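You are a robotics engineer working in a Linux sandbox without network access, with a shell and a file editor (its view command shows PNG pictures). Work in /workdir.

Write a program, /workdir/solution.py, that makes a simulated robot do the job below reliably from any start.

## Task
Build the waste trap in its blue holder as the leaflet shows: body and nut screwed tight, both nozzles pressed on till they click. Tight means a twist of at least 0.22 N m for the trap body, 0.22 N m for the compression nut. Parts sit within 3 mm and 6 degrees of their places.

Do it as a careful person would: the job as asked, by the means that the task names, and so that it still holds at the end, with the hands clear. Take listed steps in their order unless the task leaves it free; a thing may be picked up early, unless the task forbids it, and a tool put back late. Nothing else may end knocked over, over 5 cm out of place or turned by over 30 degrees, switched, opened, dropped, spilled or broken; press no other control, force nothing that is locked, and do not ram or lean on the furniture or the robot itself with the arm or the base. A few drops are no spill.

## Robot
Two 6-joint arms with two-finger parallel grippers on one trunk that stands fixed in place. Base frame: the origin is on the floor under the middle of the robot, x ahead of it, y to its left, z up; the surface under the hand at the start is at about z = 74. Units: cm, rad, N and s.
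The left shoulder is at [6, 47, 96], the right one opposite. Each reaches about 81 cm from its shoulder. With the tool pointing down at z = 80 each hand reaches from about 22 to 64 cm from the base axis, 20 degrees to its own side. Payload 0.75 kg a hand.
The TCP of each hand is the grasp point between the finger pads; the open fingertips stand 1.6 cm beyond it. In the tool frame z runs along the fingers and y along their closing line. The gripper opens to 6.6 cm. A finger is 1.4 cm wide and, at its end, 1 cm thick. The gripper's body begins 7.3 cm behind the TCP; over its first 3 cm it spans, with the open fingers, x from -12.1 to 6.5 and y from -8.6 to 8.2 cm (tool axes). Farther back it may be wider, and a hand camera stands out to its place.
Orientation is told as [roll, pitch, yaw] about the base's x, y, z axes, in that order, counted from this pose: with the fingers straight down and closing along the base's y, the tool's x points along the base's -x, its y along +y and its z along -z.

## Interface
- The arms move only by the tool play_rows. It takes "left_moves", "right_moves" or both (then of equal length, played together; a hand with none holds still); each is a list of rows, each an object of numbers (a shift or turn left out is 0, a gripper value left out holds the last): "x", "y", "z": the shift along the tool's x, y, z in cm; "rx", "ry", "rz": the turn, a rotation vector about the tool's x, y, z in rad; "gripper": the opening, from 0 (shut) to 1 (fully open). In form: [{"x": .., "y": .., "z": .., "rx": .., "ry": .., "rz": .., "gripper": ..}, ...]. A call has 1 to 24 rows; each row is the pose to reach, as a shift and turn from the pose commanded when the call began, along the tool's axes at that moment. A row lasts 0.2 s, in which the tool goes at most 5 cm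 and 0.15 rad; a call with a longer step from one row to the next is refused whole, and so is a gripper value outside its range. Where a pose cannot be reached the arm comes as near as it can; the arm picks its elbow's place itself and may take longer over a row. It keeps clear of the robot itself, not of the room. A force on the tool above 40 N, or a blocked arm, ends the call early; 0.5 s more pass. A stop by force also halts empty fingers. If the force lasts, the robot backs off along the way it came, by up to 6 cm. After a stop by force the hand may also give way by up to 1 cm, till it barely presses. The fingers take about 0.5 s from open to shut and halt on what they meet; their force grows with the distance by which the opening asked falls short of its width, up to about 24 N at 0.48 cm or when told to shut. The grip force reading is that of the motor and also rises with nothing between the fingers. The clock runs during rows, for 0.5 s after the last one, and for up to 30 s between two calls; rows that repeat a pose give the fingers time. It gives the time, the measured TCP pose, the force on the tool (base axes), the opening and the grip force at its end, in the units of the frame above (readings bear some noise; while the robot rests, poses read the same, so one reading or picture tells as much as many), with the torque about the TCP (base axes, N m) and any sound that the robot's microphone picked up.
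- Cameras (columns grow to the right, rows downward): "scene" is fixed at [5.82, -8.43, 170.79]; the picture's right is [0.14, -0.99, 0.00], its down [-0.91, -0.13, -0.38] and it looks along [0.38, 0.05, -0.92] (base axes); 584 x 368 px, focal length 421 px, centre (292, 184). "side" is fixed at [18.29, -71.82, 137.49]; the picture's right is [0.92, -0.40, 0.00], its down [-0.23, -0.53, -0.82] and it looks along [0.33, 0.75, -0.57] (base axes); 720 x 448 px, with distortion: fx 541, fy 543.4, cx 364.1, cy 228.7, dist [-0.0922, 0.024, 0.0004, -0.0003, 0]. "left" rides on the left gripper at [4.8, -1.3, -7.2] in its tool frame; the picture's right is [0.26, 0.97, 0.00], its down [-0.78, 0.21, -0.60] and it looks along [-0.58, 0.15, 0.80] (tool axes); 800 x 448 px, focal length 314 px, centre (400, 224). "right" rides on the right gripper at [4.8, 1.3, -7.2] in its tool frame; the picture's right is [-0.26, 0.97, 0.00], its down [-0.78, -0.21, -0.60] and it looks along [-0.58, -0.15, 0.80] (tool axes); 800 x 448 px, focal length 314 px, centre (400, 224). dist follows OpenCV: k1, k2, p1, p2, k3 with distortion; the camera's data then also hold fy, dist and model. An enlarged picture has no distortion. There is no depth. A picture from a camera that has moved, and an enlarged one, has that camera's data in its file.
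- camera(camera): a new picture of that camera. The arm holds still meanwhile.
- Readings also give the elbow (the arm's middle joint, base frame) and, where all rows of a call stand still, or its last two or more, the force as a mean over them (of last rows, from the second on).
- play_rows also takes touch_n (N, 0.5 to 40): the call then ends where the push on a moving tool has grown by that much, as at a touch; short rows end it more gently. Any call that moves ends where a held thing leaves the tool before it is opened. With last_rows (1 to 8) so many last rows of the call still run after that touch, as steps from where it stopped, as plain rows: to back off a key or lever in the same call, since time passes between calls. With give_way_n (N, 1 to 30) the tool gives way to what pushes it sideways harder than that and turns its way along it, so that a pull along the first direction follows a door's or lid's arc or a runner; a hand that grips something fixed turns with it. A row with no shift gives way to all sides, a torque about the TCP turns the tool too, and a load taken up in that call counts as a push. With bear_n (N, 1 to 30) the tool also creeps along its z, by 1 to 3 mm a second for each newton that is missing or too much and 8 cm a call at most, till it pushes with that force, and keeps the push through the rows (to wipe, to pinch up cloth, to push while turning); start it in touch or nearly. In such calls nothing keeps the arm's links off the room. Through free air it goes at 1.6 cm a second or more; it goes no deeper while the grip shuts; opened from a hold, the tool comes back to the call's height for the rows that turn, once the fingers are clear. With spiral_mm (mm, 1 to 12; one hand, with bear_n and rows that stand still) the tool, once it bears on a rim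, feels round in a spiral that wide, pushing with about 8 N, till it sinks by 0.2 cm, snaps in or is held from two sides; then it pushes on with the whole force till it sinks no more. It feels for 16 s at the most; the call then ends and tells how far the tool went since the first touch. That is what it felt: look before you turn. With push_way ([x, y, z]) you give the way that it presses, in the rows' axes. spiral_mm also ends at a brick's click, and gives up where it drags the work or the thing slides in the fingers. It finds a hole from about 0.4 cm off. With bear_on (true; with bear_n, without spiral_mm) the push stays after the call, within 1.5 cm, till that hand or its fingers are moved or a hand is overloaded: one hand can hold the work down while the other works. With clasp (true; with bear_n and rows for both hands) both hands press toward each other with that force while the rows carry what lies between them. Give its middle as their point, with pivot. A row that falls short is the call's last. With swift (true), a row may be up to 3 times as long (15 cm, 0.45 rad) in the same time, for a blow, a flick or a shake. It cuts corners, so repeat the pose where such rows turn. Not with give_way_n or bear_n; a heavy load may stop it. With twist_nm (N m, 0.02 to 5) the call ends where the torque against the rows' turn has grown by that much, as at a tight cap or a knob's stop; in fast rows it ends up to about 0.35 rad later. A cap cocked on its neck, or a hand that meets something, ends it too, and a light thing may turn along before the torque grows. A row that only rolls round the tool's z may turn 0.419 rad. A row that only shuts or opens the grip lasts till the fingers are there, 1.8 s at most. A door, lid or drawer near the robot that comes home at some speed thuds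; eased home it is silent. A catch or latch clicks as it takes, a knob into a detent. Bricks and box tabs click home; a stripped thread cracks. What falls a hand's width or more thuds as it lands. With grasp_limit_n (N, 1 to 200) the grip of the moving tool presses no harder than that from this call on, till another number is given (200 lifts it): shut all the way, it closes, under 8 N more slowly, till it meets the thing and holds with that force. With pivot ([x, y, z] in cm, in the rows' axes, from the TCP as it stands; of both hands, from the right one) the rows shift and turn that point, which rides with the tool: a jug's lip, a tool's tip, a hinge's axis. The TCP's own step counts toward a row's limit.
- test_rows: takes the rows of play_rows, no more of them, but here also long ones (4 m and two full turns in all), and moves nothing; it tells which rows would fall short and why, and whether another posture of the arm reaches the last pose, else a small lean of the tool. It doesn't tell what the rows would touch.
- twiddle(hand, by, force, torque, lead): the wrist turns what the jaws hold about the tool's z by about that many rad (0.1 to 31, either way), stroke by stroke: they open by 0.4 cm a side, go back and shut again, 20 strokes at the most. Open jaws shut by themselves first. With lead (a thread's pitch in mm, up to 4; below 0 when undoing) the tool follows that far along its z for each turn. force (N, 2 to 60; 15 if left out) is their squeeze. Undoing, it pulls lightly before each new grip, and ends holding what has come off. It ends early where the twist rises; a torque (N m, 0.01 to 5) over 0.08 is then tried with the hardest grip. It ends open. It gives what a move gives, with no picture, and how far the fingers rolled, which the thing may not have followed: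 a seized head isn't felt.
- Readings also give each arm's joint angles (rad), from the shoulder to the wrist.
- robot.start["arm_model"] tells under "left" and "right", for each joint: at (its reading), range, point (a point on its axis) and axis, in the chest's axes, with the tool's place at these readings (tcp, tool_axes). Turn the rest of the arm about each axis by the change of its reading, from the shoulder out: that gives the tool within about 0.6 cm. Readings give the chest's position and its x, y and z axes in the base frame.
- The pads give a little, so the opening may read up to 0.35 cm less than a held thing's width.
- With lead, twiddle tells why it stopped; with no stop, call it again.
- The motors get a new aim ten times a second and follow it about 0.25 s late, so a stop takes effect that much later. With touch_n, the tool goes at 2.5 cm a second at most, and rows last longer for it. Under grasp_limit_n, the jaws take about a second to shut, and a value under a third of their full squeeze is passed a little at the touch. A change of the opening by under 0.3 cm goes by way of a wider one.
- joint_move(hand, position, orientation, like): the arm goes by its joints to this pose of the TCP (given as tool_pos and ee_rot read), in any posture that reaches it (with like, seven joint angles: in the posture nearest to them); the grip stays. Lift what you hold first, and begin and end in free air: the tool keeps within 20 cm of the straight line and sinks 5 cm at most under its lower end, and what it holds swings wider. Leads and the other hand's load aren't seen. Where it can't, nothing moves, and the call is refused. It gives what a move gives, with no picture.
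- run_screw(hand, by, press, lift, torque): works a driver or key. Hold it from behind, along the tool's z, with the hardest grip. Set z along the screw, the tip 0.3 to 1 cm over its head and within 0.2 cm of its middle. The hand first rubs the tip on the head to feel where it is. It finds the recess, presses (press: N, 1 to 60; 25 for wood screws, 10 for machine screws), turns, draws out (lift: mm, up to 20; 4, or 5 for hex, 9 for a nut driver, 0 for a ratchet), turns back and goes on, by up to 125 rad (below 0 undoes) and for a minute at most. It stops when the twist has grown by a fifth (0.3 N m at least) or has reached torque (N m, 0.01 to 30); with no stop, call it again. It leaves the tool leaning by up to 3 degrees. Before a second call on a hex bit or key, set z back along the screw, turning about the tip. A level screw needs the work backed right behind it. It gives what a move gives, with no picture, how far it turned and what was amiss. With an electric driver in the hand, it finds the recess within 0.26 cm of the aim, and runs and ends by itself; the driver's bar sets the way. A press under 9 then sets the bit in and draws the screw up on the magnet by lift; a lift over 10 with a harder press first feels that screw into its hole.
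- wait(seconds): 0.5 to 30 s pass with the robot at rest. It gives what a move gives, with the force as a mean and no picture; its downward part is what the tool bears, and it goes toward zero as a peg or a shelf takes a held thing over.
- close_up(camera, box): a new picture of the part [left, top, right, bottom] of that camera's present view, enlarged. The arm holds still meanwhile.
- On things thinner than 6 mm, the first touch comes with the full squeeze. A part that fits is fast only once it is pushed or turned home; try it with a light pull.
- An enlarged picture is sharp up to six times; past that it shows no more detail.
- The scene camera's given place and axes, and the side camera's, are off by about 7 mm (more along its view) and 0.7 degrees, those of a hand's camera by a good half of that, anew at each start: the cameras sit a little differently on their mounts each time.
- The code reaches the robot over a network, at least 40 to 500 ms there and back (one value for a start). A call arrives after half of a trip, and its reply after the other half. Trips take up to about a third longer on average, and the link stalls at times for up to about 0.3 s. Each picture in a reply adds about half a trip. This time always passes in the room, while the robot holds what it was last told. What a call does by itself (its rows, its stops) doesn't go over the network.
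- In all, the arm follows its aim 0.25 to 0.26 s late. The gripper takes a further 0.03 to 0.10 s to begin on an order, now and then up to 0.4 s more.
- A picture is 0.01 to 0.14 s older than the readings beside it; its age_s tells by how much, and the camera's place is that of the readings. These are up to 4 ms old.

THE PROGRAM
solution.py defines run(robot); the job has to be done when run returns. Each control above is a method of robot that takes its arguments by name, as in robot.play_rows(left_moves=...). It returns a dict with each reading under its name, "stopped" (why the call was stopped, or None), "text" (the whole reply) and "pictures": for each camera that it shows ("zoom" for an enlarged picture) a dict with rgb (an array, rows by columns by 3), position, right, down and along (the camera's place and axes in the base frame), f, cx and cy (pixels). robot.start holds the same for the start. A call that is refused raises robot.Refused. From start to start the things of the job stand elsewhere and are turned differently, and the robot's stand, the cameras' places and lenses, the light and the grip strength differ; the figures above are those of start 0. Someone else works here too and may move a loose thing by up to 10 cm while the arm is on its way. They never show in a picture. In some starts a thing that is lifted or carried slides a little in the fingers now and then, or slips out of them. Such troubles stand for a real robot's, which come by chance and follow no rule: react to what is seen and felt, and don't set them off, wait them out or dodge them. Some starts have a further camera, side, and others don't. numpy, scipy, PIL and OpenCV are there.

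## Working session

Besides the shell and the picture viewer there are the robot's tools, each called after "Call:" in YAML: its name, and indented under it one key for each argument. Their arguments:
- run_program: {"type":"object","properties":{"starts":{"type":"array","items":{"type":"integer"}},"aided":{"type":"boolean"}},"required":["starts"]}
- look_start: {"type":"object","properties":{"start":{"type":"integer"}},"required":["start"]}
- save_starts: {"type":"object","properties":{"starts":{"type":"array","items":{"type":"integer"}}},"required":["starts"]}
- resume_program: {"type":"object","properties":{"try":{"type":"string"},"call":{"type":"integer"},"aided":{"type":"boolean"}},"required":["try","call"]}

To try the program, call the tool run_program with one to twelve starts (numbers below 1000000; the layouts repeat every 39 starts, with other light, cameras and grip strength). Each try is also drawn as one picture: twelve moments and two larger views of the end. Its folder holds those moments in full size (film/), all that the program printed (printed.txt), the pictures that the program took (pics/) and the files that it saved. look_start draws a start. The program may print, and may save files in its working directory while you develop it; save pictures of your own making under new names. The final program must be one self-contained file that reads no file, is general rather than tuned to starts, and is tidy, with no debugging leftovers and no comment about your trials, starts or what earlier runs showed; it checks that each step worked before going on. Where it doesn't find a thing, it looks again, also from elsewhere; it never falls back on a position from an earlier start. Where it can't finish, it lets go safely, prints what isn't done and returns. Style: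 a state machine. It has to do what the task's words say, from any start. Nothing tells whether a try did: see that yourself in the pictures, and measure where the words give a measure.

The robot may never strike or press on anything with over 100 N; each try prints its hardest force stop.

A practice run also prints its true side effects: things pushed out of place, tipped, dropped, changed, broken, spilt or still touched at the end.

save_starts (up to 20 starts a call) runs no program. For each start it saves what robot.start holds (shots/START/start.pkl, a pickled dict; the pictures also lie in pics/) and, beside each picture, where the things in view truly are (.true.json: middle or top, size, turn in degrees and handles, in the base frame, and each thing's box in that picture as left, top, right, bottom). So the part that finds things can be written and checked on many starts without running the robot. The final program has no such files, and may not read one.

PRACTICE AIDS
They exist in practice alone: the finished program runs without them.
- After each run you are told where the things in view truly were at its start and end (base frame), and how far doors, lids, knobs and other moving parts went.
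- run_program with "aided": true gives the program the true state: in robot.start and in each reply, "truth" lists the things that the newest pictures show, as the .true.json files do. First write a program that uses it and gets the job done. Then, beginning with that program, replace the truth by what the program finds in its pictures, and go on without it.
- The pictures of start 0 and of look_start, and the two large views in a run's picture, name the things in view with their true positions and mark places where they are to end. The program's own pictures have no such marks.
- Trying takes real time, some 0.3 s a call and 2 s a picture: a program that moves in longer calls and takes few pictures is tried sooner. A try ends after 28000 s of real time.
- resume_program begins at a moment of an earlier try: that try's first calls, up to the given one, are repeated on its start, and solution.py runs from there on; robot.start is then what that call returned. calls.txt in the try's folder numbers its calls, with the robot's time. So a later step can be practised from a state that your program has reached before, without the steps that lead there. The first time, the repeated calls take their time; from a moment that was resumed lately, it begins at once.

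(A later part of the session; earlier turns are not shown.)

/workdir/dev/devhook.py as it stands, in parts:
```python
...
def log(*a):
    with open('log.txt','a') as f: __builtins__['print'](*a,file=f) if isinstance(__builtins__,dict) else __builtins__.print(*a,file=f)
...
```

Call:
run_program:
  starts: [78,79,80,81,83,85,86,87,88,90,93,101]
  aided: true

```text
start 78: the program ran to its end; ended at 1203 s after 476 calls; force stops 0; side effects: none; picture: runs/024_start78/film.png
truly, at the start (base frame, cm): trap bottom middle [49.5, -4.0, 76.8], turned -172.0 degrees; crumb catcher middle [35.6, 22.6, 76.5], turned 2.0 degrees; large seal middle [58.5, 11.0, 75.8], turned -90.0 degrees; cone washer middle [62.0, 19.9, 74.4], turned 166.0 degrees; inlet pipe middle [49.1, -19.0, 75.9], turned 82.0 degrees; check valve middle [50.7, -10.4, 75.4], turned 53.0 degrees; check valve middle [38.7, -14.2, 74.8], turned -107.0 degrees; inlet washer middle [43.8, -27.9, 74.6], turned -88.0 degrees; trap body middle [38.4, 12.8, 77.9], turned 165.0 degrees; compression nut middle [33.2, 2.5, 75.1], turned -124.0 degrees; hose nozzle middle [47.5, 5.7, 76.2], turned 93.0 degrees; hose nozzle middle [36.1, -16.6, 76.2], turned 133.0 degrees; white jet middle [33.7, 29.4, 74.6], turned -90.0 degrees; hub nut middle [40.0, 30.0, 74.9], turned -90.0 degrees; white jet middle [33.7, 34.1, 74.6], turned -90.0 degrees; bearing washer middle [48.0, 30.8, 75.7], turned -90.0 degrees
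truly, at the end (base frame, cm): trap bottom middle [41.5, -4.0, 78.0], turned -151.0 degrees; crumb catcher middle [41.4, -4.0, 79.8], turned -16.0 degrees; large seal middle [41.5, -4.0, 79.5], turned -137.0 degrees; cone washer middle [41.5, -4.1, 87.6], turned 133.0 degrees; inlet pipe middle [41.5, -4.0, 89.5], turned -89.0 degrees; check valve middle [41.4, 0.7, 93.1], turned 10.0 degrees; check valve middle [38.7, -14.2, 74.8], turned -107.0 degrees; inlet washer middle [43.8, -27.9, 74.6], turned -88.0 degrees; trap body middle [41.5, -5.6, 83.6], turned -90.0 degrees; compression nut middle [41.5, -4.0, 87.3], turned 79.0 degrees; hose nozzle middle [47.5, 5.7, 76.2], turned 93.0 degrees; hose nozzle middle [50.6, -27.9, 76.2], turned 148.0 degrees; orange jet middle [33.7, 43.5, 74.8], turned -90.0 degrees; orange jet middle [33.7, 38.8, 74.8], turned -90.0 degrees; white jet middle [33.7, 34.1, 74.6], turned -90.0 degrees; drain valve middle [40.0, 42.0, 75.1], turned -90.0 degrees
Setback: the catcher isn't home yet
Setback: there is no clear way
Setback: there is no clear way
Setback: there is no clear way
Setback: there is no clear way
Setback: there is no clear way
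Setback: there is no clear way
Setback: there is no clear way
Setback: there is no clear way
Setback: there is no clear way
Setback: there is no clear way
Not done: valve, nozzle, nozzle, washer

start 79: the program ran to its end; ended at 1538 s after 632 calls; force stops 0; side effects: none; picture: runs/024_start79/film.png
truly, at the start (base frame, cm): trap bottom middle [33.1, 22.4, 76.8], turned 54.0 degrees; crumb catcher middle [35.5, 13.6, 76.5], turned 151.0 degrees; large seal middle [53.8, 20.0, 75.8], turned -92.0 degrees; cone washer middle [57.6, 7.1, 75.1], turned -74.0 degrees; inlet pipe middle [56.3, -8.3, 80.5], turned 102.0 degrees; check valve middle [62.0, -19.5, 75.4], turned -99.0 degrees; check valve middle [45.0, -9.6, 75.4], turned -78.0 degrees; inlet washer middle [42.4, 14.9, 74.6], turned -69.0 degrees; trap body middle [28.6, 4.0, 77.9], turned 42.0 degrees; compression nut middle [36.7, -17.3, 75.1], turned 74.0 degrees; hose nozzle middle [55.1, -20.7, 76.2], turned 85.0 degrees; hose nozzle middle [32.2, -24.6, 76.2], turned -152.0 degrees; cloth rail middle [34.9, -37.7, 74.7], turned -90.0 degrees; hub nut middle [35.0, 35.0, 74.9], turned -90.0 degrees; white jet middle [28.7, 34.4, 74.6], turned -90.0 degrees; caddy frame middle [50.5, -41.0, 77.0], turned -93.0 degrees
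truly, at the end (base frame, cm): trap bottom middle [36.5, 1.0, 78.0], turned 30.0 degrees; crumb catcher middle [36.6, 1.0, 79.8], turned 138.0 degrees; large seal middle [36.5, 1.0, 79.5], turned -122.0 degrees; cone washer middle [36.5, 0.9, 87.6], turned -72.0 degrees; inlet pipe middle [36.5, 0.9, 89.5], turned 99.0 degrees; check valve middle [35.7, 5.6, 93.1], turned -103.0 degrees; check valve middle [37.3, -3.8, 93.1], turned -121.0 degrees; inlet washer middle [33.5, 19.0, 74.6], turned -57.0 degrees; trap body middle [36.6, -0.6, 83.6], turned -86.0 degrees; compression nut middle [36.5, 1.0, 87.3], turned -93.0 degrees; hose nozzle middle [35.7, 5.6, 94.6], turned 131.0 degrees; hose nozzle middle [37.3, -3.8, 94.6], turned -141.0 degrees; orange jet middle [28.7, 43.8, 74.8], turned -90.0 degrees; orange jet middle [28.7, 48.5, 74.8], turned -90.0 degrees; white jet middle [28.7, 39.1, 74.6], turned -90.0 degrees; drain valve middle [35.0, 47.0, 75.1], turned -90.0 degrees
Setback: the nozzle isn't home yet
Setback: there is no clear way
Setback: there is no clear way
Not done: washer

start 80: the program ran to its end; ended at 1667 s after 728 calls; force stops 0; side effects: none; picture: runs/024_start80/film.png
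truly, at the start (base frame, cm): trap bottom middle [34.1, 14.0, 76.8], turned 10.0 degrees; crumb catcher middle [44.2, 15.7, 76.5], turned -27.0 degrees; large seal middle [58.5, 6.0, 75.8], turned -90.0 degrees; cone washer middle [50.8, -5.8, 74.4], turned 82.0 degrees; inlet pipe middle [48.1, -16.1, 79.7], turned 170.0 degrees; check valve middle [33.3, -8.1, 75.4], turned 124.0 degrees; check valve middle [33.1, -0.5, 75.4], turned 132.0 degrees; inlet washer middle [36.2, -22.1, 74.6], turned 16.0 degrees; trap body middle [46.0, 6.8, 77.9], turned -19.0 degrees; compression nut middle [53.4, -34.0, 75.1], turned 16.0 degrees; hose nozzle middle [35.2, 4.9, 76.2], turned -33.0 degrees; hose nozzle middle [40.4, -33.4, 76.2], turned 91.0 degrees; white jet middle [33.7, 24.4, 74.6], turned -90.0 degrees; hub nut middle [40.0, 25.0, 74.9], turned -90.0 degrees; white jet middle [33.7, 29.1, 74.6], turned -90.0 degrees; orange jet middle [33.7, 33.8, 74.8], turned -90.0 degrees
truly, at the end (base frame, cm): trap bottom middle [41.6, -9.0, 78.0], turned -90.0 degrees; crumb catcher middle [41.6, -9.0, 79.8], turned -12.0 degrees; large seal middle [41.5, -9.0, 79.5], turned -116.0 degrees; cone washer middle [41.6, -9.0, 87.6], turned 95.0 degrees; inlet pipe middle [41.6, -9.0, 89.5], turned -59.0 degrees; check valve middle [39.2, -4.9, 93.1], turned -162.0 degrees; check valve middle [44.1, -13.1, 93.1], turned -171.0 degrees; inlet washer middle [40.6, -28.8, 74.6], turned 32.0 degrees; trap body middle [41.6, -10.5, 83.6], turned -87.0 degrees; compression nut middle [41.6, -9.0, 87.3], turned -151.0 degrees; hose nozzle middle [39.2, -4.9, 94.5], turned -26.0 degrees; hose nozzle middle [44.0, -13.1, 94.6], turned 145.0 degrees; orange jet middle [33.7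, 38.5, 74.8], turned -90.0 degrees; orange jet middle [33.7, 33.8, 74.8], turned -90.0 degrees; drain valve middle [40.0, 37.0, 75.1], turned -90.0 degrees; white jet middle [33.7, 29.1, 74.6], turned -90.0 degrees
Setback: there is no clear way
Setback: the nozzle isn't home yet
Setback: the nozzle isn't home yet
Setback: there is no clear way
Not done: washer

start 81: the program ran to its end; ended at 1031 s after 447 calls; force stops 0; side effects: none; picture: runs/024_start81/film.png
truly, at the start (base frame, cm): trap bottom middle [33.7, -4.9, 76.8], turned -118.0 degrees; crumb catcher middle [46.5, 5.5, 76.5], turned 73.0 degrees; large seal middle [58.5, 6.0, 75.8], turned -90.0 degrees; cone washer middle [65.0, -11.6, 74.4], turned -104.0 degrees; inlet pipe middle [60.2, -27.2, 80.5], turned 32.0 degrees; check valve middle [52.5, 4.0, 75.4], turned -174.0 degrees; check valve middle [49.7, -9.4, 75.4], turned 55.0 degrees; inlet washer middle [33.7, 3.8, 74.6], turned 84.0 degrees; trap body middle [35.6, 12.1, 77.9], turned -160.0 degrees; compression nut middle [34.1, -23.3, 75.1], turned -146.0 degrees; hose nozzle middle [46.6, -31.0, 76.2], turned 16.0 degrees; hose nozzle middle [43.2, -22.4, 76.2], turned -22.0 degrees; white jet middle [33.7, 24.4, 74.6], turned -90.0 degrees; hub nut middle [40.0, 25.0, 74.9], turned -90.0 degrees; cloth rail middle [39.9, -47.7, 74.7], turned -90.0 degrees; white jet middle [33.7, 29.1, 74.6], turned -90.0 degrees
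truly, at the end (base frame, cm): trap bottom middle [41.5, -9.0, 78.0], turned -150.0 degrees; crumb catcher middle [41.6, -9.0, 79.8], turned 54.0 degrees; large seal middle [41.6, -9.0, 79.5], turned -119.0 degrees; cone washer middle [41.5, -9.0, 87.6], turned -28.0 degrees; inlet pipe middle [41.5, -9.0, 89.5], turned 91.0 degrees; check valve middle [41.4, -4.2, 93.1], turned 173.0 degrees; check valve middle [41.6, -13.8, 93.1], turned -3.0 degrees; inlet washer middle [41.5, -8.9, 95.1], turned 40.0 degrees; trap body middle [41.5, -10.5, 83.6], turned -92.0 degrees; compression nut middle [41.5, -9.0, 87.3], turned 58.0 degrees; hose nozzle middle [41.4, -4.3, 94.6], turned 44.0 degrees; hose nozzle middle [41.6, -13.7, 94.5], turned -27.0 degrees; orange jet middle [33.7, 38.5, 74.8], turned -90.0 degrees; orange jet middle [33.7, 33.8, 74.8], turned -90.0 degrees; drain valve middle [40.0, 37.0, 75.1], turned -90.0 degrees; white jet middle [33.7, 29.1, 74.6], turned -90.0 degrees
The trap is built.

start 83: the program ran to its end; ended at 1207 s after 504 calls; force stops 0; side effects: none; picture: runs/024_start83/film.png
truly, at the start (base frame, cm): trap bottom middle [37.9, 14.0, 76.8], turned -82.0 degrees; crumb catcher middle [45.0, 4.1, 76.5], turned 100.0 degrees; large seal middle [52.8, 13.4, 75.8], turned -90.0 degrees; cone washer middle [59.8, -7.7, 74.4], turned -97.0 degrees; inlet pipe middle [52.8, -14.1, 80.5], turned -90.0 degrees; check valve middle [44.7, -6.5, 75.4], turned -83.0 degrees; check valve middle [30.9, -22.3, 75.4], turned 28.0 degrees; inlet washer middle [41.7, -17.5, 74.6], turned -83.0 degrees; trap body middle [45.2, 25.4, 77.9], turned -129.0 degrees; compression nut middle [33.0, -15.4, 75.1],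 turned 43.0 degrees; hose nozzle middle [54.2, -25.2, 76.2], turned 160.0 degrees; hose nozzle middle [27.7, -4.5, 76.2], turned 23.0 degrees; caddy frame middle [50.5, -41.0, 77.0], turned -93.0 degrees; cloth rail middle [34.9, -37.7, 74.7], turned -90.0 degrees; drip dish middle [33.5, -60.5, 75.8], turned -90.0 degrees; parts board middle [52.8, -1.6, 75.5], turned -90.0 degrees
truly, at the end (base frame, cm): trap bottom middle [36.5, 1.0, 78.0], turned -92.0 degrees; crumb catcher middle [36.4, 1.0, 79.8], turned 86.0 degrees; large seal middle [36.4, 1.0, 79.5], turned -96.0 degrees; cone washer middle [36.4, 1.0, 87.6], turned -44.0 degrees; inlet pipe middle [31.6, -15.0, 79.7], turned -106.0 degrees; check valve middle [44.7, -6.5, 75.4], turned -83.0 degrees; check valve middle [30.9, -22.3, 75.4], turned 28.0 degrees; inlet washer middle [41.7, -17.5, 74.6], turned -83.0 degrees; trap body middle [36.5, -0.5, 83.6], turned -90.0 degrees; compression nut middle [36.5, 1.0, 87.3], turned 172.0 degrees; hose nozzle middle [54.2, -25.2, 76.2], turned 160.0 degrees; hose nozzle middle [27.7, -4.5, 76.2], turned 23.0 degrees; orange jet middle [28.7, 43.8, 74.8], turned -90.0 degrees; orange jet middle [28.7, 48.5, 74.8], turned -90.0 degrees; white jet middle [28.7, 39.1, 74.6], turned -90.0 degrees; drain valve middle [35.0, 47.0, 75.1], turned -90.0 degrees
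Setback: there is no clear way
Setback: a place is out of reach
Setback: a place is out of reach
Setback: a place is out of reach
Setback: a place is out of reach
Setback: a place is out of reach
Setback: a place is out of reach
Setback: a place is out of reach
Setback: a place is out of reach
Setback: a place is out of reach
Setback: a place is out of reach
Not done: pipe, valve, valve, nozzle, nozzle, washer

start 85: the program ran to its end; ended at 1470 s after 645 calls; force stops 0; side effects: none; picture: runs/024_start85/film.png
truly, at the start (base frame, cm): trap bottom middle [42.5, 33.9, 76.8], turned -157.0 degrees; crumb catcher middle [50.8, 35.2, 76.5], turned -143.0 degrees; large seal middle [63.7, 32.2, 75.8], turned -86.0 degrees; cone washer middle [61.9, 16.9, 75.2], turned 36.0 degrees; inlet pipe middle [58.2, -6.3, 79.7], turned -176.0 degrees; check valve middle [36.0, -15.1, 75.4], turned -123.0 degrees; check valve middle [41.5, -15.4, 75.4], turned -3.0 degrees; inlet washer middle [54.4, 1.2, 74.6], turned -172.0 degrees; trap body middle [53.8, 22.4, 77.9], turned -99.0 degrees; compression nut middle [41.3, -3.0, 75.1], turned 15.0 degrees; hose nozzle middle [52.7, -13.9, 76.2], turned 159.0 degrees; hose nozzle middle [35.4, 17.9, 76.2], turned -129.0 degrees; white jet middle [38.7, 44.4, 74.6], turned -90.0 degrees; hub nut middle [45.0, 45.0, 74.9], turned -90.0 degrees; white jet middle [38.7, 49.1, 74.6], turned -90.0 degrees; bearing washer middle [53.0, 45.8, 75.7], turned -90.0 degrees
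truly, at the end (base frame, cm): trap bottom middle [46.5, 11.0, 78.0], turned 150.0 degrees; crumb catcher middle [46.4, 11.0, 79.8], turned -173.0 degrees; large seal middle [46.5, 11.0, 79.5], turned -115.0 degrees; cone washer middle [46.4, 11.0, 87.6], turned 3.0 degrees; inlet pipe middle [46.5, 11.0, 89.5], turned -78.0 degrees; check valve middle [45.5, 15.7, 93.1], turned -85.0 degrees; check valve middle [47.4, 6.3, 93.1], turned -42.0 degrees; inlet washer middle [54.4, 1.2, 74.6], turned -172.0 degrees; trap body middle [46.5, 9.5, 83.6], turned -90.0 degrees; compression nut middle [46.5, 11.0, 87.3], turned -140.0 degrees; hose nozzle middle [47.2, 7.8, 95.1], turned 79.0 degrees; hose nozzle middle [45.5, 15.7, 94.6], turned -75.0 degrees; white jet middle [38.7, 44.4, 74.6], turned -90.0 degrees; white jet middle [38.7, 49.1, 74.6], turned -90.0 degrees; orange jet middle [38.7, 53.8, 74.8], turned -90.0 degrees; drip dish middle [43.5, -50.5, 75.8], turned -90.0 degrees
Setback: there is no clear way
Setback: the nozzle isn't home yet
Setback: a place is out of reach
Setback: the nozzle isn't at its place
Setback: there is no way to grip the nozzle
Setback: there is no way to grip the nozzle
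Setback: there is no way to grip the nozzle
Setback: there is no way to grip the nozzle
Setback: there is no way to grip the nozzle
Setback: there is no way to grip the nozzle
Not done: nozzle, washer

start 86: the program ran to its end; ended at 1402 s after 582 calls; force stops 0; side effects: none; picture: runs/024_start86/film.png
truly, at the start (base frame, cm): trap bottom middle [48.0, 10.8, 76.8], turned -110.0 degrees; crumb catcher middle [33.2, 23.5, 76.5], turned 121.0 degrees; large seal middle [59.1, 10.0, 75.8], turned -91.0 degrees; cone washer middle [49.5, 2.5, 74.4], turned -41.0 degrees; inlet pipe middle [58.5, -10.2, 80.5], turned -106.0 degrees; check valve middle [34.2, -15.2, 75.4], turned 84.0 degrees; check valve middle [33.7, -0.8, 75.4], turned -140.0 degrees; inlet washer middle [46.0, -16.5, 74.6], turned 78.0 degrees; trap body middle [43.9, 21.3, 77.9], turned -113.0 degrees; compression nut middle [35.1, 7.3, 75.1], turned -92.0 degrees; hose nozzle middle [31.7, -10.2, 76.2], turned -103.0 degrees; hose nozzle middle [45.0, -29.4, 76.2], turned 143.0 degrees; hub nut middle [40.0, 30.0, 74.9], turned -90.0 degrees; white jet middle [33.7, 29.4, 74.6], turned -90.0 degrees; bearing washer middle [48.0, 30.8, 75.7], turned -90.0 degrees; white jet middle [33.7, 34.1, 74.6], turned -90.0 degrees
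truly, at the end (base frame, cm): trap bottom middle [41.5, -3.9, 78.0], turned -150.0 degrees; crumb catcher middle [41.6, -3.9, 79.8], turned 121.0 degrees; large seal middle [41.5, -3.9, 79.5], turned -121.0 degrees; cone washer middle [41.5, -3.9, 87.6], turned -6.0 degrees; inlet pipe middle [41.5, -3.9, 89.5], turned -89.0 degrees; check valve middle [41.4, 0.9, 93.1], turned 53.0 degrees; check valve middle [41.6, -8.6, 93.1], turned -153.0 degrees; inlet washer middle [41.5, -3.9, 95.1], turned 55.0 degrees; trap body middle [41.5, -5.5, 83.6], turned -90.0 degrees; compression nut middle [41.5, -3.9, 87.3], turned 52.0 degrees; hose nozzle middle [41.4, 0.8, 94.6], turned -126.0 degrees; hose nozzle middle [41.6, -8.6, 94.5], turned 172.0 degrees; orange jet middle [33.7, 43.5, 74.8], turned -90.0 degrees; orange jet middle [33.7, 38.8, 74.8], turned -90.0 degrees; white jet middle [33.7, 34.1, 74.6], turned -90.0 degrees; drain valve middle [40.0, 42.0, 75.1], turned -90.0 degrees
Setback: there is no clear way
Setback: a place is out of reach
Setback: the nozzle isn't home yet
The trap is built.

start 87: the program ran to its end; ended at 1244 s after 534 calls; force stops 0; side effects: none; picture: runs/024_start87/film.png
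truly, at the start (base frame, cm): trap bottom middle [36.2, 21.3, 76.8], turned -161.0 degrees; crumb catcher middle [49.0, 34.2, 76.5], turned 162.0 degrees; large seal middle [56.7, 21.6, 75.8], turned -87.0 degrees; cone washer middle [42.5, -6.3, 74.4], turned 16.0 degrees; inlet pipe middle [55.1, -11.0, 80.5], turned -161.0 degrees; check valve middle [33.3, -11.9, 75.4], turned 131.0 degrees; check valve middle [38.5, -13.4, 75.4], turned -99.0 degrees; inlet washer middle [52.9, 4.2, 75.0], turned -33.0 degrees; trap body middle [45.8, 23.9, 77.9], turned -72.0 degrees; compression nut middle [32.3, 9.3, 75.1], turned 178.0 degrees; hose nozzle middle [65.4, 15.2, 76.2], turned -171.0 degrees; hose nozzle middle [33.9, -3.8, 76.2], turned 112.0 degrees; cloth rail middle [39.9, -32.7, 74.7], turned -90.0 degrees; white jet middle [33.7, 39.4, 74.6], turned -90.0 degrees; hub nut middle [40.0, 40.0, 74.9], turned -90.0 degrees; parts board middle [57.4, 6.6, 75.5], turned -87.0 degrees
truly, at the end (base frame, cm): trap bottom middle [41.5, 6.0, 78.0], turned -149.0 degrees; crumb catcher middle [41.4, 6.0, 79.8], turned 137.0 degrees; large seal middle [41.5, 6.1, 79.5], turned -81.0 degrees; cone washer middle [41.5, 6.0, 87.6], turned 31.0 degrees; inlet pipe middle [41.5, 6.1, 89.5], turned -93.0 degrees; check valve middle [41.7, 10.9, 93.1], turned 142.0 degrees; check valve middle [41.3, 1.3, 93.1], turned -85.0 degrees; inlet washer middle [52.9, 4.2, 75.0], turned -33.0 degrees; trap body middle [41.5, 4.5, 83.6], turned -91.0 degrees; compression nut middle [41.5, 6.0, 87.3], turned -81.0 degrees; hose nozzle middle [41.3, 1.4, 94.6], turned 142.0 degrees; hose nozzle middle [41.7, 10.8, 94.6], turned 156.0 degrees; white jet middle [33.7, 44.1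, 74.6], turned -90.0 degrees; orange jet middle [33.7, 48.8, 74.8], turned -90.0 degrees; white jet middle [33.7, 39.4, 74.6], turned -90.0 degrees; orange jet middle [33.7, 53.5, 74.8], turned -90.0 degrees
Setback: there is no way to grip the washer
Setback: there is no way to grip the washer
Setback: there is no way to grip the washer
Setback: there is no way to grip the washer
Setback: there is no way to grip the washer
Setback: there is no way to grip the washer
Setback: there is no way to grip the washer
Setback: there is no way to grip the washer
Setback: there is no way to grip the washer
Setback: there is no way to grip the washer
Not done: washer

start 88: the program ran to its end; ended at 2052 s after 915 calls; force stops 0; side effects: none; picture: runs/024_start88/film.png
truly, at the start (base frame, cm): trap bottom middle [40.6, 20.9, 76.8], turned -101.0 degrees; crumb catcher middle [31.9, 18.4, 76.5], turned 143.0 degrees; large seal middle [58.5, 21.0, 75.8], turned -90.0 degrees; cone washer middle [60.8, 11.8, 75.2], turned 59.0 degrees; inlet pipe middle [57.5, -3.3, 80.5], turned -32.0 degrees; check valve middle [49.8, 5.6, 75.4], turned -70.0 degrees; check valve middle [33.8, -17.9, 75.4], turned -66.0 degrees; inlet washer middle [42.2, -5.3, 74.6], turned -147.0 degrees; trap body middle [51.9, 32.1, 77.9], turned -97.0 degrees; compression nut middle [31.9, -3.7, 75.1], turned 124.0 degrees; hose nozzle middle [40.1, -18.7, 76.2], turned 68.0 degrees; hose nozzle middle [44.0, -13.1, 76.2], turned -165.0 degrees; white jet middle [33.7, 39.4, 74.6], turned -90.0 degrees; cloth rail middle [39.9, -32.7, 74.7], turned -90.0 degrees; parts board middle [58.5, 6.0, 75.5], turned -90.0 degrees; hub nut middle [40.0, 40.0, 74.9], turned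 -90.0 degrees
truly, at the end (base frame, cm): trap bottom middle [41.5, 6.0, 78.0], turned -90.0 degrees; crumb catcher middle [41.5, 5.9, 79.8], turned 145.0 degrees; large seal middle [41.5, 5.9, 79.5], turned -90.0 degrees; cone washer middle [41.5, 6.0, 87.6], turned 46.0 degrees; inlet pipe middle [41.5, 5.9, 89.5], turned -90.0 degrees; check valve middle [41.4, 1.1, 93.1], turned -76.0 degrees; check valve middle [41.5, 10.7, 93.1], turned -142.0 degrees; inlet washer middle [42.2, -5.3, 74.6], turned -147.0 degrees; trap body middle [41.5, 4.4, 83.6], turned -92.0 degrees; compression nut middle [41.5, 6.0, 87.3], turned -1.0 degrees; hose nozzle middle [41.5, 10.6, 94.6], turned -9.0 degrees; hose nozzle middle [42.5, -18.2, 75.4], turned -16.0 degrees; white jet middle [33.7, 44.1, 74.6], turned -90.0 degrees; orange jet middle [33.7, 48.8, 74.8], turned -90.0 degrees; white jet middle [33.7, 39.4, 74.6], turned -90.0 degrees; orange jet middle [33.7, 53.5, 74.8], turned -90.0 degrees
Setback: there is no clear way
Setback: the left hand was stopped on its way
Setback: the fingers haven't got the valve as they should
Setback: the fingers haven't got the valve as they should
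Setback: the nozzle isn't at its place
Setback: the nozzle isn't home yet
Setback: the fingers don't get round the nozzle
Setback: there is no clear way
Setback: there is no way to grip the nozzle
Setback: there is no way to grip the nozzle
Setback: there is no way to grip the nozzle
Setback: there is no way to grip the nozzle
Setback: there is no way to grip the nozzle
Setback: there is no way to grip the nozzle
Setback: there is no way to grip the nozzle
Setback: there is no way to grip the nozzle
Not done: nozzle, washer

start 90: the program ran to its end; ended at 1209 s after 525 calls; force stops 0; side effects: none; picture: runs/024_start90/film.png
truly, at the start (base frame, cm): trap bottom middle [41.5, 20.8, 76.8], turned -30.0 degrees; crumb catcher middle [35.5, 31.0, 76.5], turned 42.0 degrees; large seal middle [60.3, 23.4, 75.8], turned -91.0 degrees; cone washer middle [64.6, 9.4, 75.0], turned -117.0 degrees; inlet pipe middle [60.7, -15.2, 79.7], turned -5.0 degrees; check valve middle [30.7, 4.2, 75.4], turned -130.0 degrees; check valve middle [47.3, -10.2, 75.4], turned 144.0 degrees; inlet washer middle [63.2, -4.9, 75.4], turned 168.0 degrees; trap body middle [51.3, 13.4, 77.9], turned -88.0 degrees; compression nut middle [33.0, -5.3, 75.1], turned -108.0 degrees; hose nozzle middle [51.9, 1.7, 76.2], turned -43.0 degrees; hose nozzle middle [33.3, -12.4, 76.2], turned -155.0 degrees; white jet middle [33.7, 39.4, 74.6], turned -90.0 degrees; hub nut middle [40.0, 40.0, 74.9], turned -90.0 degrees; bearing washer middle [48.0, 40.8, 75.7], turned -90.0 degrees; cloth rail middle [39.9, -32.7, 74.7], turned -90.0 degrees
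truly, at the end (base frame, cm): trap bottom middle [41.5, 6.0, 78.0], turned -31.0 degrees; crumb catcher middle [41.5, 6.0, 79.8], turned 27.0 degrees; large seal middle [41.4, 6.0, 79.5], turned -139.0 degrees; cone washer middle [41.5, 6.0, 87.6], turned -43.0 degrees; inlet pipe middle [41.5, 6.1, 89.5], turned 89.0 degrees; check valve middle [41.7, 10.8, 93.1], turned -134.0 degrees; check valve middle [41.4, 1.3, 93.1], turned 171.0 degrees; inlet washer middle [41.5, 6.0, 95.1], turned -132.0 degrees; trap body middle [41.5, 4.5, 83.6], turned -90.0 degrees; compression nut middle [41.5, 6.0, 87.3], turned 112.0 degrees; hose nozzle middle [41.4, 1.3, 94.5], turned 10.0 degrees; hose nozzle middle [41.6, 10.8, 94.5], turned -157.0 degrees; white jet middle [33.7, 44.1, 74.6], turned -90.0 degrees; orange jet middle [33.7, 48.8, 74.8], turned -90.0 degrees; white jet middle [33.7, 39.4, 74.6], turned -90.0 degrees; orange jet middle [33.7, 53.5, 74.8], turned -90.0 degrees
Setback: there is no clear way
The trap is built.

start 93: the program ran to its end; ended at 1215 s after 527 calls; force stops 0; side effects: none; picture: runs/024_start93/film.png
truly, at the start (base frame, cm): trap bottom middle [30.9, 14.1, 76.8], turned 128.0 degrees; crumb catcher middle [27.4, -2.4, 76.5], turned -18.0 degrees; large seal middle [53.5, 16.0, 75.8], turned -90.0 degrees; cone washer middle [52.7, 27.9, 74.4], turned 125.0 degrees; inlet pipe middle [42.0, -14.7, 75.9], turned -72.0 degrees; check valve middle [57.3, -20.7, 75.4], turned 59.0 degrees; check valve middle [46.0, -17.6, 75.4], turned -162.0 degrees; inlet washer middle [44.9, 5.7, 74.6], turned 59.0 degrees; trap body middle [42.1, 18.9, 77.9], turned -79.0 degrees; compression nut middle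 [28.7, -12.1, 75.1], turned -96.0 degrees; hose nozzle middle [34.2, -11.9, 76.2], turned -107.0 degrees; hose nozzle middle [45.6, -22.6, 76.2], turned 134.0 degrees; hub nut middle [35.0, 35.0, 74.9], turned -90.0 degrees; white jet middle [28.7, 34.4, 74.6], turned -90.0 degrees; bearing washer middle [43.0, 35.8, 75.7], turned -90.0 degrees; white jet middle [28.7, 39.1, 74.6], turned -90.0 degrees
truly, at the end (base frame, cm): trap bottom middle [36.5, 1.0, 78.0], turned 150.0 degrees; crumb catcher middle [36.5, 0.9, 79.8], turned -9.0 degrees; large seal middle [36.6, 1.0, 79.5], turned -122.0 degrees; cone washer middle [36.5, 1.0, 87.6], turned 103.0 degrees; inlet pipe middle [36.5, 0.9, 89.5], turned 77.0 degrees; check valve middle [37.5, 5.6, 93.1], turned 71.0 degrees; check valve middle [35.5, -3.7, 93.1], turned -173.0 degrees; inlet washer middle [36.5, 0.9, 95.1], turned 136.0 degrees; trap body middle [36.4, -0.6, 83.6], turned -92.0 degrees; compression nut middle [36.5, 1.0, 87.3], turned 122.0 degrees; hose nozzle middle [35.4, -3.7, 94.5], turned -101.0 degrees; hose nozzle middle [37.5, 5.5, 94.6], turned 178.0 degrees; orange jet middle [28.7, 43.8, 74.8], turned -90.0 degrees; orange jet middle [28.7, 48.5, 74.8], turned -90.0 degrees; white jet middle [28.7, 39.1, 74.6], turned -90.0 degrees; drain valve middle [35.0, 47.0, 75.1], turned -90.0 degrees
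Setback: the fingers don't get round the washer
The trap is built.

start 101: the program ran to its end; ended at 1568 s after 659 calls; force stops 0; side effects: none; picture: runs/024_start101/film.png
truly, at the start (base frame, cm): trap bottom middle [57.1, 36.9, 76.8], turned -67.0 degrees; crumb catcher middle [28.6, 22.6, 76.5], turned 35.0 degrees; large seal middle [53.6, 26.2, 75.8], turned -90.0 degrees; cone washer middle [44.0, 6.6, 74.4], turned 173.0 degrees; inlet pipe middle [61.7, -3.2, 78.6], turned 80.0 degrees; check valve middle [26.1, 16.0, 75.4], turned -100.0 degrees; check valve middle [45.8, 0.4, 75.4], turned -44.0 degrees; inlet washer middle [47.4, 17.4, 74.6], turned 164.0 degrees; trap body middle [42.0, 30.7, 77.9], turned -162.0 degrees; compression nut middle [34.9, -4.4, 75.1], turned -148.0 degrees; hose nozzle middle [27.2, 10.3, 76.2], turned 12.0 degrees; hose nozzle middle [53.0, -16.5, 76.2], turned 174.0 degrees; hub nut middle [35.0, 45.0, 74.9], turned -90.0 degrees; white jet middle [28.7, 44.4, 74.6], turned -90.0 degrees; bearing washer middle [43.0, 45.8, 75.7], turned -90.0 degrees; cloth rail middle [34.9, -27.7, 74.7], turned -90.0 degrees
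truly, at the end (base frame, cm): trap bottom middle [36.5, 11.0, 78.0], turned -90.0 degrees; crumb catcher middle [36.5, 10.9, 79.8], turned 35.0 degrees; large seal middle [36.5, 11.0, 79.5], turned -122.0 degrees; cone washer middle [36.5, 10.9, 87.6], turned 99.0 degrees; inlet pipe middle [36.5, 10.9, 89.5], turned 90.0 degrees; check valve middle [36.5, 6.2, 93.1], turned 168.0 degrees; check valve middle [36.5, 15.7, 93.1], turned -15.0 degrees; inlet washer middle [41.5, 28.8, 74.6], turned 148.0 degrees; trap body middle [36.6, 9.4, 83.6], turned -88.0 degrees; compression nut middle [36.5, 11.0, 87.3], turned 44.0 degrees; hose nozzle middle [36.5, 15.7, 94.6], turned 125.0 degrees; hose nozzle middle [36.5, 6.2, 94.5], turned -114.0 degrees; white jet middle [28.7, 44.4, 74.6], turned -90.0 degrees; white jet middle [28.7, 49.1, 74.6], turned -90.0 degrees; orange jet middle [28.7, 53.8, 74.8], turned -90.0 degrees; hub nut middle [35.0, 45.0, 74.9], turned -90.0 degrees
Not done: washer
```

```bash
cd /workdir
cat > dev/lg.sh <<'E'
#!/bin/bash
# lg.sh RUN START FROM TO [all]
f=/workdir/runs/$1_start$2/log.txt
awk -v a=$3 -v b=$4 '/^[a-z_]+ \[[0-9]+\]/{n=substr($2,2)+0} n>=a&&n<=b' $f | { if [ -z "$5" ]; then grep -v '^  \. '; else grep -v '^  \. truth'; fi; } | cut -c1-${W:-190}
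E
cat > dev/br.sh <<'E'
#!/bin/bash
# brief: only notable lines with the preceding state line
for s in "${@:2}"; do echo "== $s"; awk '/^[a-z_]+ \[[0-9]+\]/{st=$1 $2 $4; next} /^>>|^  \? |seated False|detour True|^  search|Traceback|Error|^   ! .*stopped in.*(force|left the|block)/{l=st" "$0; gsub(/ +/," ",l); k=$0; if(k!=last) print substr(l,1,170); last=k}' /workdir/runs/$1_start$s/log.txt; done
E
bash dev/br.sh 024 78 79 80 83 85 86
```

```text
== 78
survey[0]bottom search pipe: [ 49.77 -18.75 76.31] lean 86
survey[0]bottom search valve: [ 39.41 -14.15 74.78] lean 90
insert[56]catcher ? pin catcher 0.23
check[72]catcher >> Setback: the catcher isn't home yet
check[72]catcher seated False catcher [-0.08 0.02 2.41] lean 0.4 yaw -15 (seat 2.1)
insert[85]catcher ? pin catcher 0.32 -> 0.38 moved [-0.06 -0.05 -0.11] lean 0->2
choose[297]pipe plan right score -2.22 pitch -95 detour True from [ 49.59 -18.81 75.88] lean 86 pipe to [ 52.67 -15.36 76.08] lean 90 cpu 8.9
set_down[307]pipe ? pin pipe 0.59 -> 0.68 moved [ 0.01 0.01 -0.09] lean 87->86
choose[370]valve plan right score -3.03 pitch 6 detour True from [ 36.59 -16.44 76.21] lean 0 nozzle to [ 51.01 -27.78 74. ] lean 0 cpu 33.3
fetch[391]valve >> Setback: there is no clear way
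finish[475]valve >> Not done: valve, nozzle, nozzle, washer
== 79
fetch[171]cone ? pin cone 0.23 -> 0.66 moved [-0.48 0.06 -0.14] lean 2->21
check[400]nozzle ? pin nozzle 0.06 -> 0.36 moved [-0.58 0.16 -0.56] lean 0->4
check[400]nozzle >> Setback: the nozzle isn't home yet
check[400]nozzle seated False nozzle [0.22 0.57 8.08] lean 3.6 yaw 46 (seat 8.55)
fetch[401]nozzle ? pin nozzle 0.20 -> 0.35 moved [0. 0.05 0.01] lean 3->13
fetch[401]nozzle ? pin nozzle 0.37 -> 0.47 moved [-0.05 -0.01 0.54] lean 12->9
fetch[458]washer >> Setback: there is no clear way
fetch[467]washer ? pin washer 0.57 -> 0.65 moved [0.04 0.03 0. ] lean 1->3
hover[476]washer >> Setback: there is no clear way
finish[631]washer >> Not done: washer
== 80
choose[107]body plan right score -0.00 pitch 0 detour True from [ 47.98 -16.42 79.74] lean 0 pipe to [ 44.29 -27.22 74. ] lean 0 cpu 6.4
hover[365]valve >> Setback: there is no clear way
hover[414]nozzle ? pin nozzle 0.25 -> 0.34 moved [ 0.17 0.21 -0.6 ] lean 2->21
check[438]nozzle ? pin nozzle 0.27 -> 0.41 moved [ 0.08 -0.03 0.88] lean 0->3
check[438]nozzle >> Setback: the nozzle isn't home yet
check[438]nozzle seated False nozzle [0.01 0.12 9.67] lean 3.4 yaw 32 (seat 8.55)
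fetch[439]nozzle ? pin nozzle 0.24 -> 0.29 moved [ 0.08 0.1 -0.03] lean 3->5
fetch[439]nozzle ? pin nozzle 0.27
insert[447]nozzle ? pin nozzle 0.19
check[463]nozzle ? pin nozzle 0.26
check[463]nozzle >> Setback: the nozzle isn't home yet
check[463]nozzle seated False nozzle [ 0.03 -0.06 9.32] lean 0.9 yaw 37 (seat 8.55)
fetch[464]nozzle ? pin nozzle 0.24 -> 0.48 moved [-0.1 -0.08 0.15] lean 2->10
fetch[482]nozzle ? pin nozzle 0.00
search[488]nozzle >> Setback: there is no clear way
search[491]nozzle search nozzle: [44.23 7.91 76.2 ] lean 0
fetch[500]nozzle ? pin nozzle 0.26
check[534]nozzle ? pin nozzle 0.10 -> 0.41 moved [0.63 0.01 0.06] lean 0->1
fetch[535]pipe ? pin pipe 0.44 -> 0.51 moved [0.01 0.74 0.08] lean 2->5
check[552]pipe ? pin pipe 0.23 -> 0.56 moved [0.02 0.02 0.03] lean 1->1
finish[727]washer >> Not done: washer
== 83
fetch[68]seal ? pin seal 0.78 -> 0.85 moved [-0. 0.01 0.01] lean 3->4
choose[176]cone plan right score -1.56 pitch 6 detour True from [ 52.58 -13.75 80.57] lean 0 pipe to [ 37.35 -22.84 74. ] lean 0 cpu 7.9
hover[231]nut >> Setback: there is no clear way
hover[328]pipe >> Setback: a place is out of reach
finish[503]pipe >> Not done: pipe, valve, valve, nozzle, nozzle, washer
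== 85
fetch[96]body ? pin body 0.36 -> 0.44 moved [ 0.01 -0.02 0. ] lean 0->1
choose[281]pipe plan right score -1.74 pitch 29 detour True from [57.77 -5.67 79.67] lean 0 pipe to [41.12 -4.36 74. ] lean 0 cpu 3.3
fetch[341]valve ? pin valve 0.28
fetch[371]valve ? pin valve 0.01
search[375]valve search valve: [44.22 -6.93 75.4 ] lean 0
hover[421]nozzle >> Setback: there is no clear way
fetch[433]nozzle ? pin nozzle 0.28
fetch[459]nozzle ? pin nozzle 0.26
check[503]nozzle ? pin nozzle 0.14 -> 0.20 moved [ 0.29 0.21 -0.17] lean 1->7
check[503]nozzle >> Setback: the nozzle isn't home yet
check[503]nozzle seated False nozzle [ 0.24 -0.25 9.45] lean 5.8 yaw 107 (seat 8.55)
fetch[504]nozzle ? pin nozzle 0.13 -> 0.28 moved [ 0.09 -0.05 -0.05] lean 8->24
fetch[508]nozzle ? pin nozzle 0.16 -> 0.21 moved [ 0.07 -0.31 0.1 ] lean 22->41
fetch[511]nozzle ? pin nozzle 0.28
fetch[511]nozzle ? pin nozzle 0.27
fetch[511]nozzle ? pin nozzle 0.30 -> 0.36 moved [ 0.06 0.1 -0.59] lean 36->10
hover[525]nozzle >> Setback: a place is out of reach
set_down[526]nozzle ? pin nozzle 0.22
fetch[538]nozzle ? pin nozzle 0.27
check[574]nozzle ? pin nozzle 0.08 -> 0.14 moved [-0.23 0.17 -1.86] lean 0->3
check[574]nozzle >> Setback: the nozzle isn't at its place
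search[578]nozzle search nozzle: [50.48 3.08 75.62] lean 87
choose[586]nozzle >> Setback: there is no way to grip the nozzle
finish[644]nozzle >> Not done: nozzle, washer
== 86
fetch[168]cone ? pin cone 0.32 -> 0.59 moved [ 0.01 -0.14 0.02] lean 4->1
hover[391]valve >> Setback: there is no clear way
fetch[429]valve ? pin valve 0.18 -> 0.48 moved [ 0.13 -0.26 0.18] lean 2->3
hover[441]valve >> Setback: a place is out of reach
check[512]nozzle ? pin nozzle 0.22 -> 0.43 moved [ 0.22 -0.1 0.1 ] lean 0->2
check[541]nozzle ? pin nozzle 0.29 -> 0.45 moved [0.13 0.03 0.27] lean 0->2
check[541]nozzle >> Setback: the nozzle isn't home yet
check[541]nozzle seated False nozzle [ 0.02 -0.14 8.8 ] lean 1.8 yaw 34 (seat 8.55)
finish[581] >> The trap is built.
```

```bash
cd /workdir; ls; ls dev; wc -l dev/p[0-9a-z]_*.py
```

```text
dev
pics
runs
shots
solution.py
start0
P.json
ba.py
bak
br.sh
data.py
devhook.py
ed.py
kin.py
lg.sh
lib.py
mk.sh
mont.py
old
p0_head.py
p1_solid.py
p2_fit.py
p4_shapes.py
p5_find.py
p6_linkage.py
p7_arm.py
p8_room.py
p9_plan.py
pa_job.py
plantest.py
pt.sh
replay.py
shapes0.py
show.py
tr.py
viz.py
why.py
xlib.py
  104 dev/p0_head.py
  158 dev/p1_solid.py
  267 dev/p2_fit.py
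   80 dev/p4_shapes.py
  222 dev/p5_find.py
   55 dev/p6_linkage.py
  187 dev/p7_arm.py
  161 dev/p8_room.py
  256 dev/p9_plan.py
  485 dev/pa_job.py
 1975 total
```

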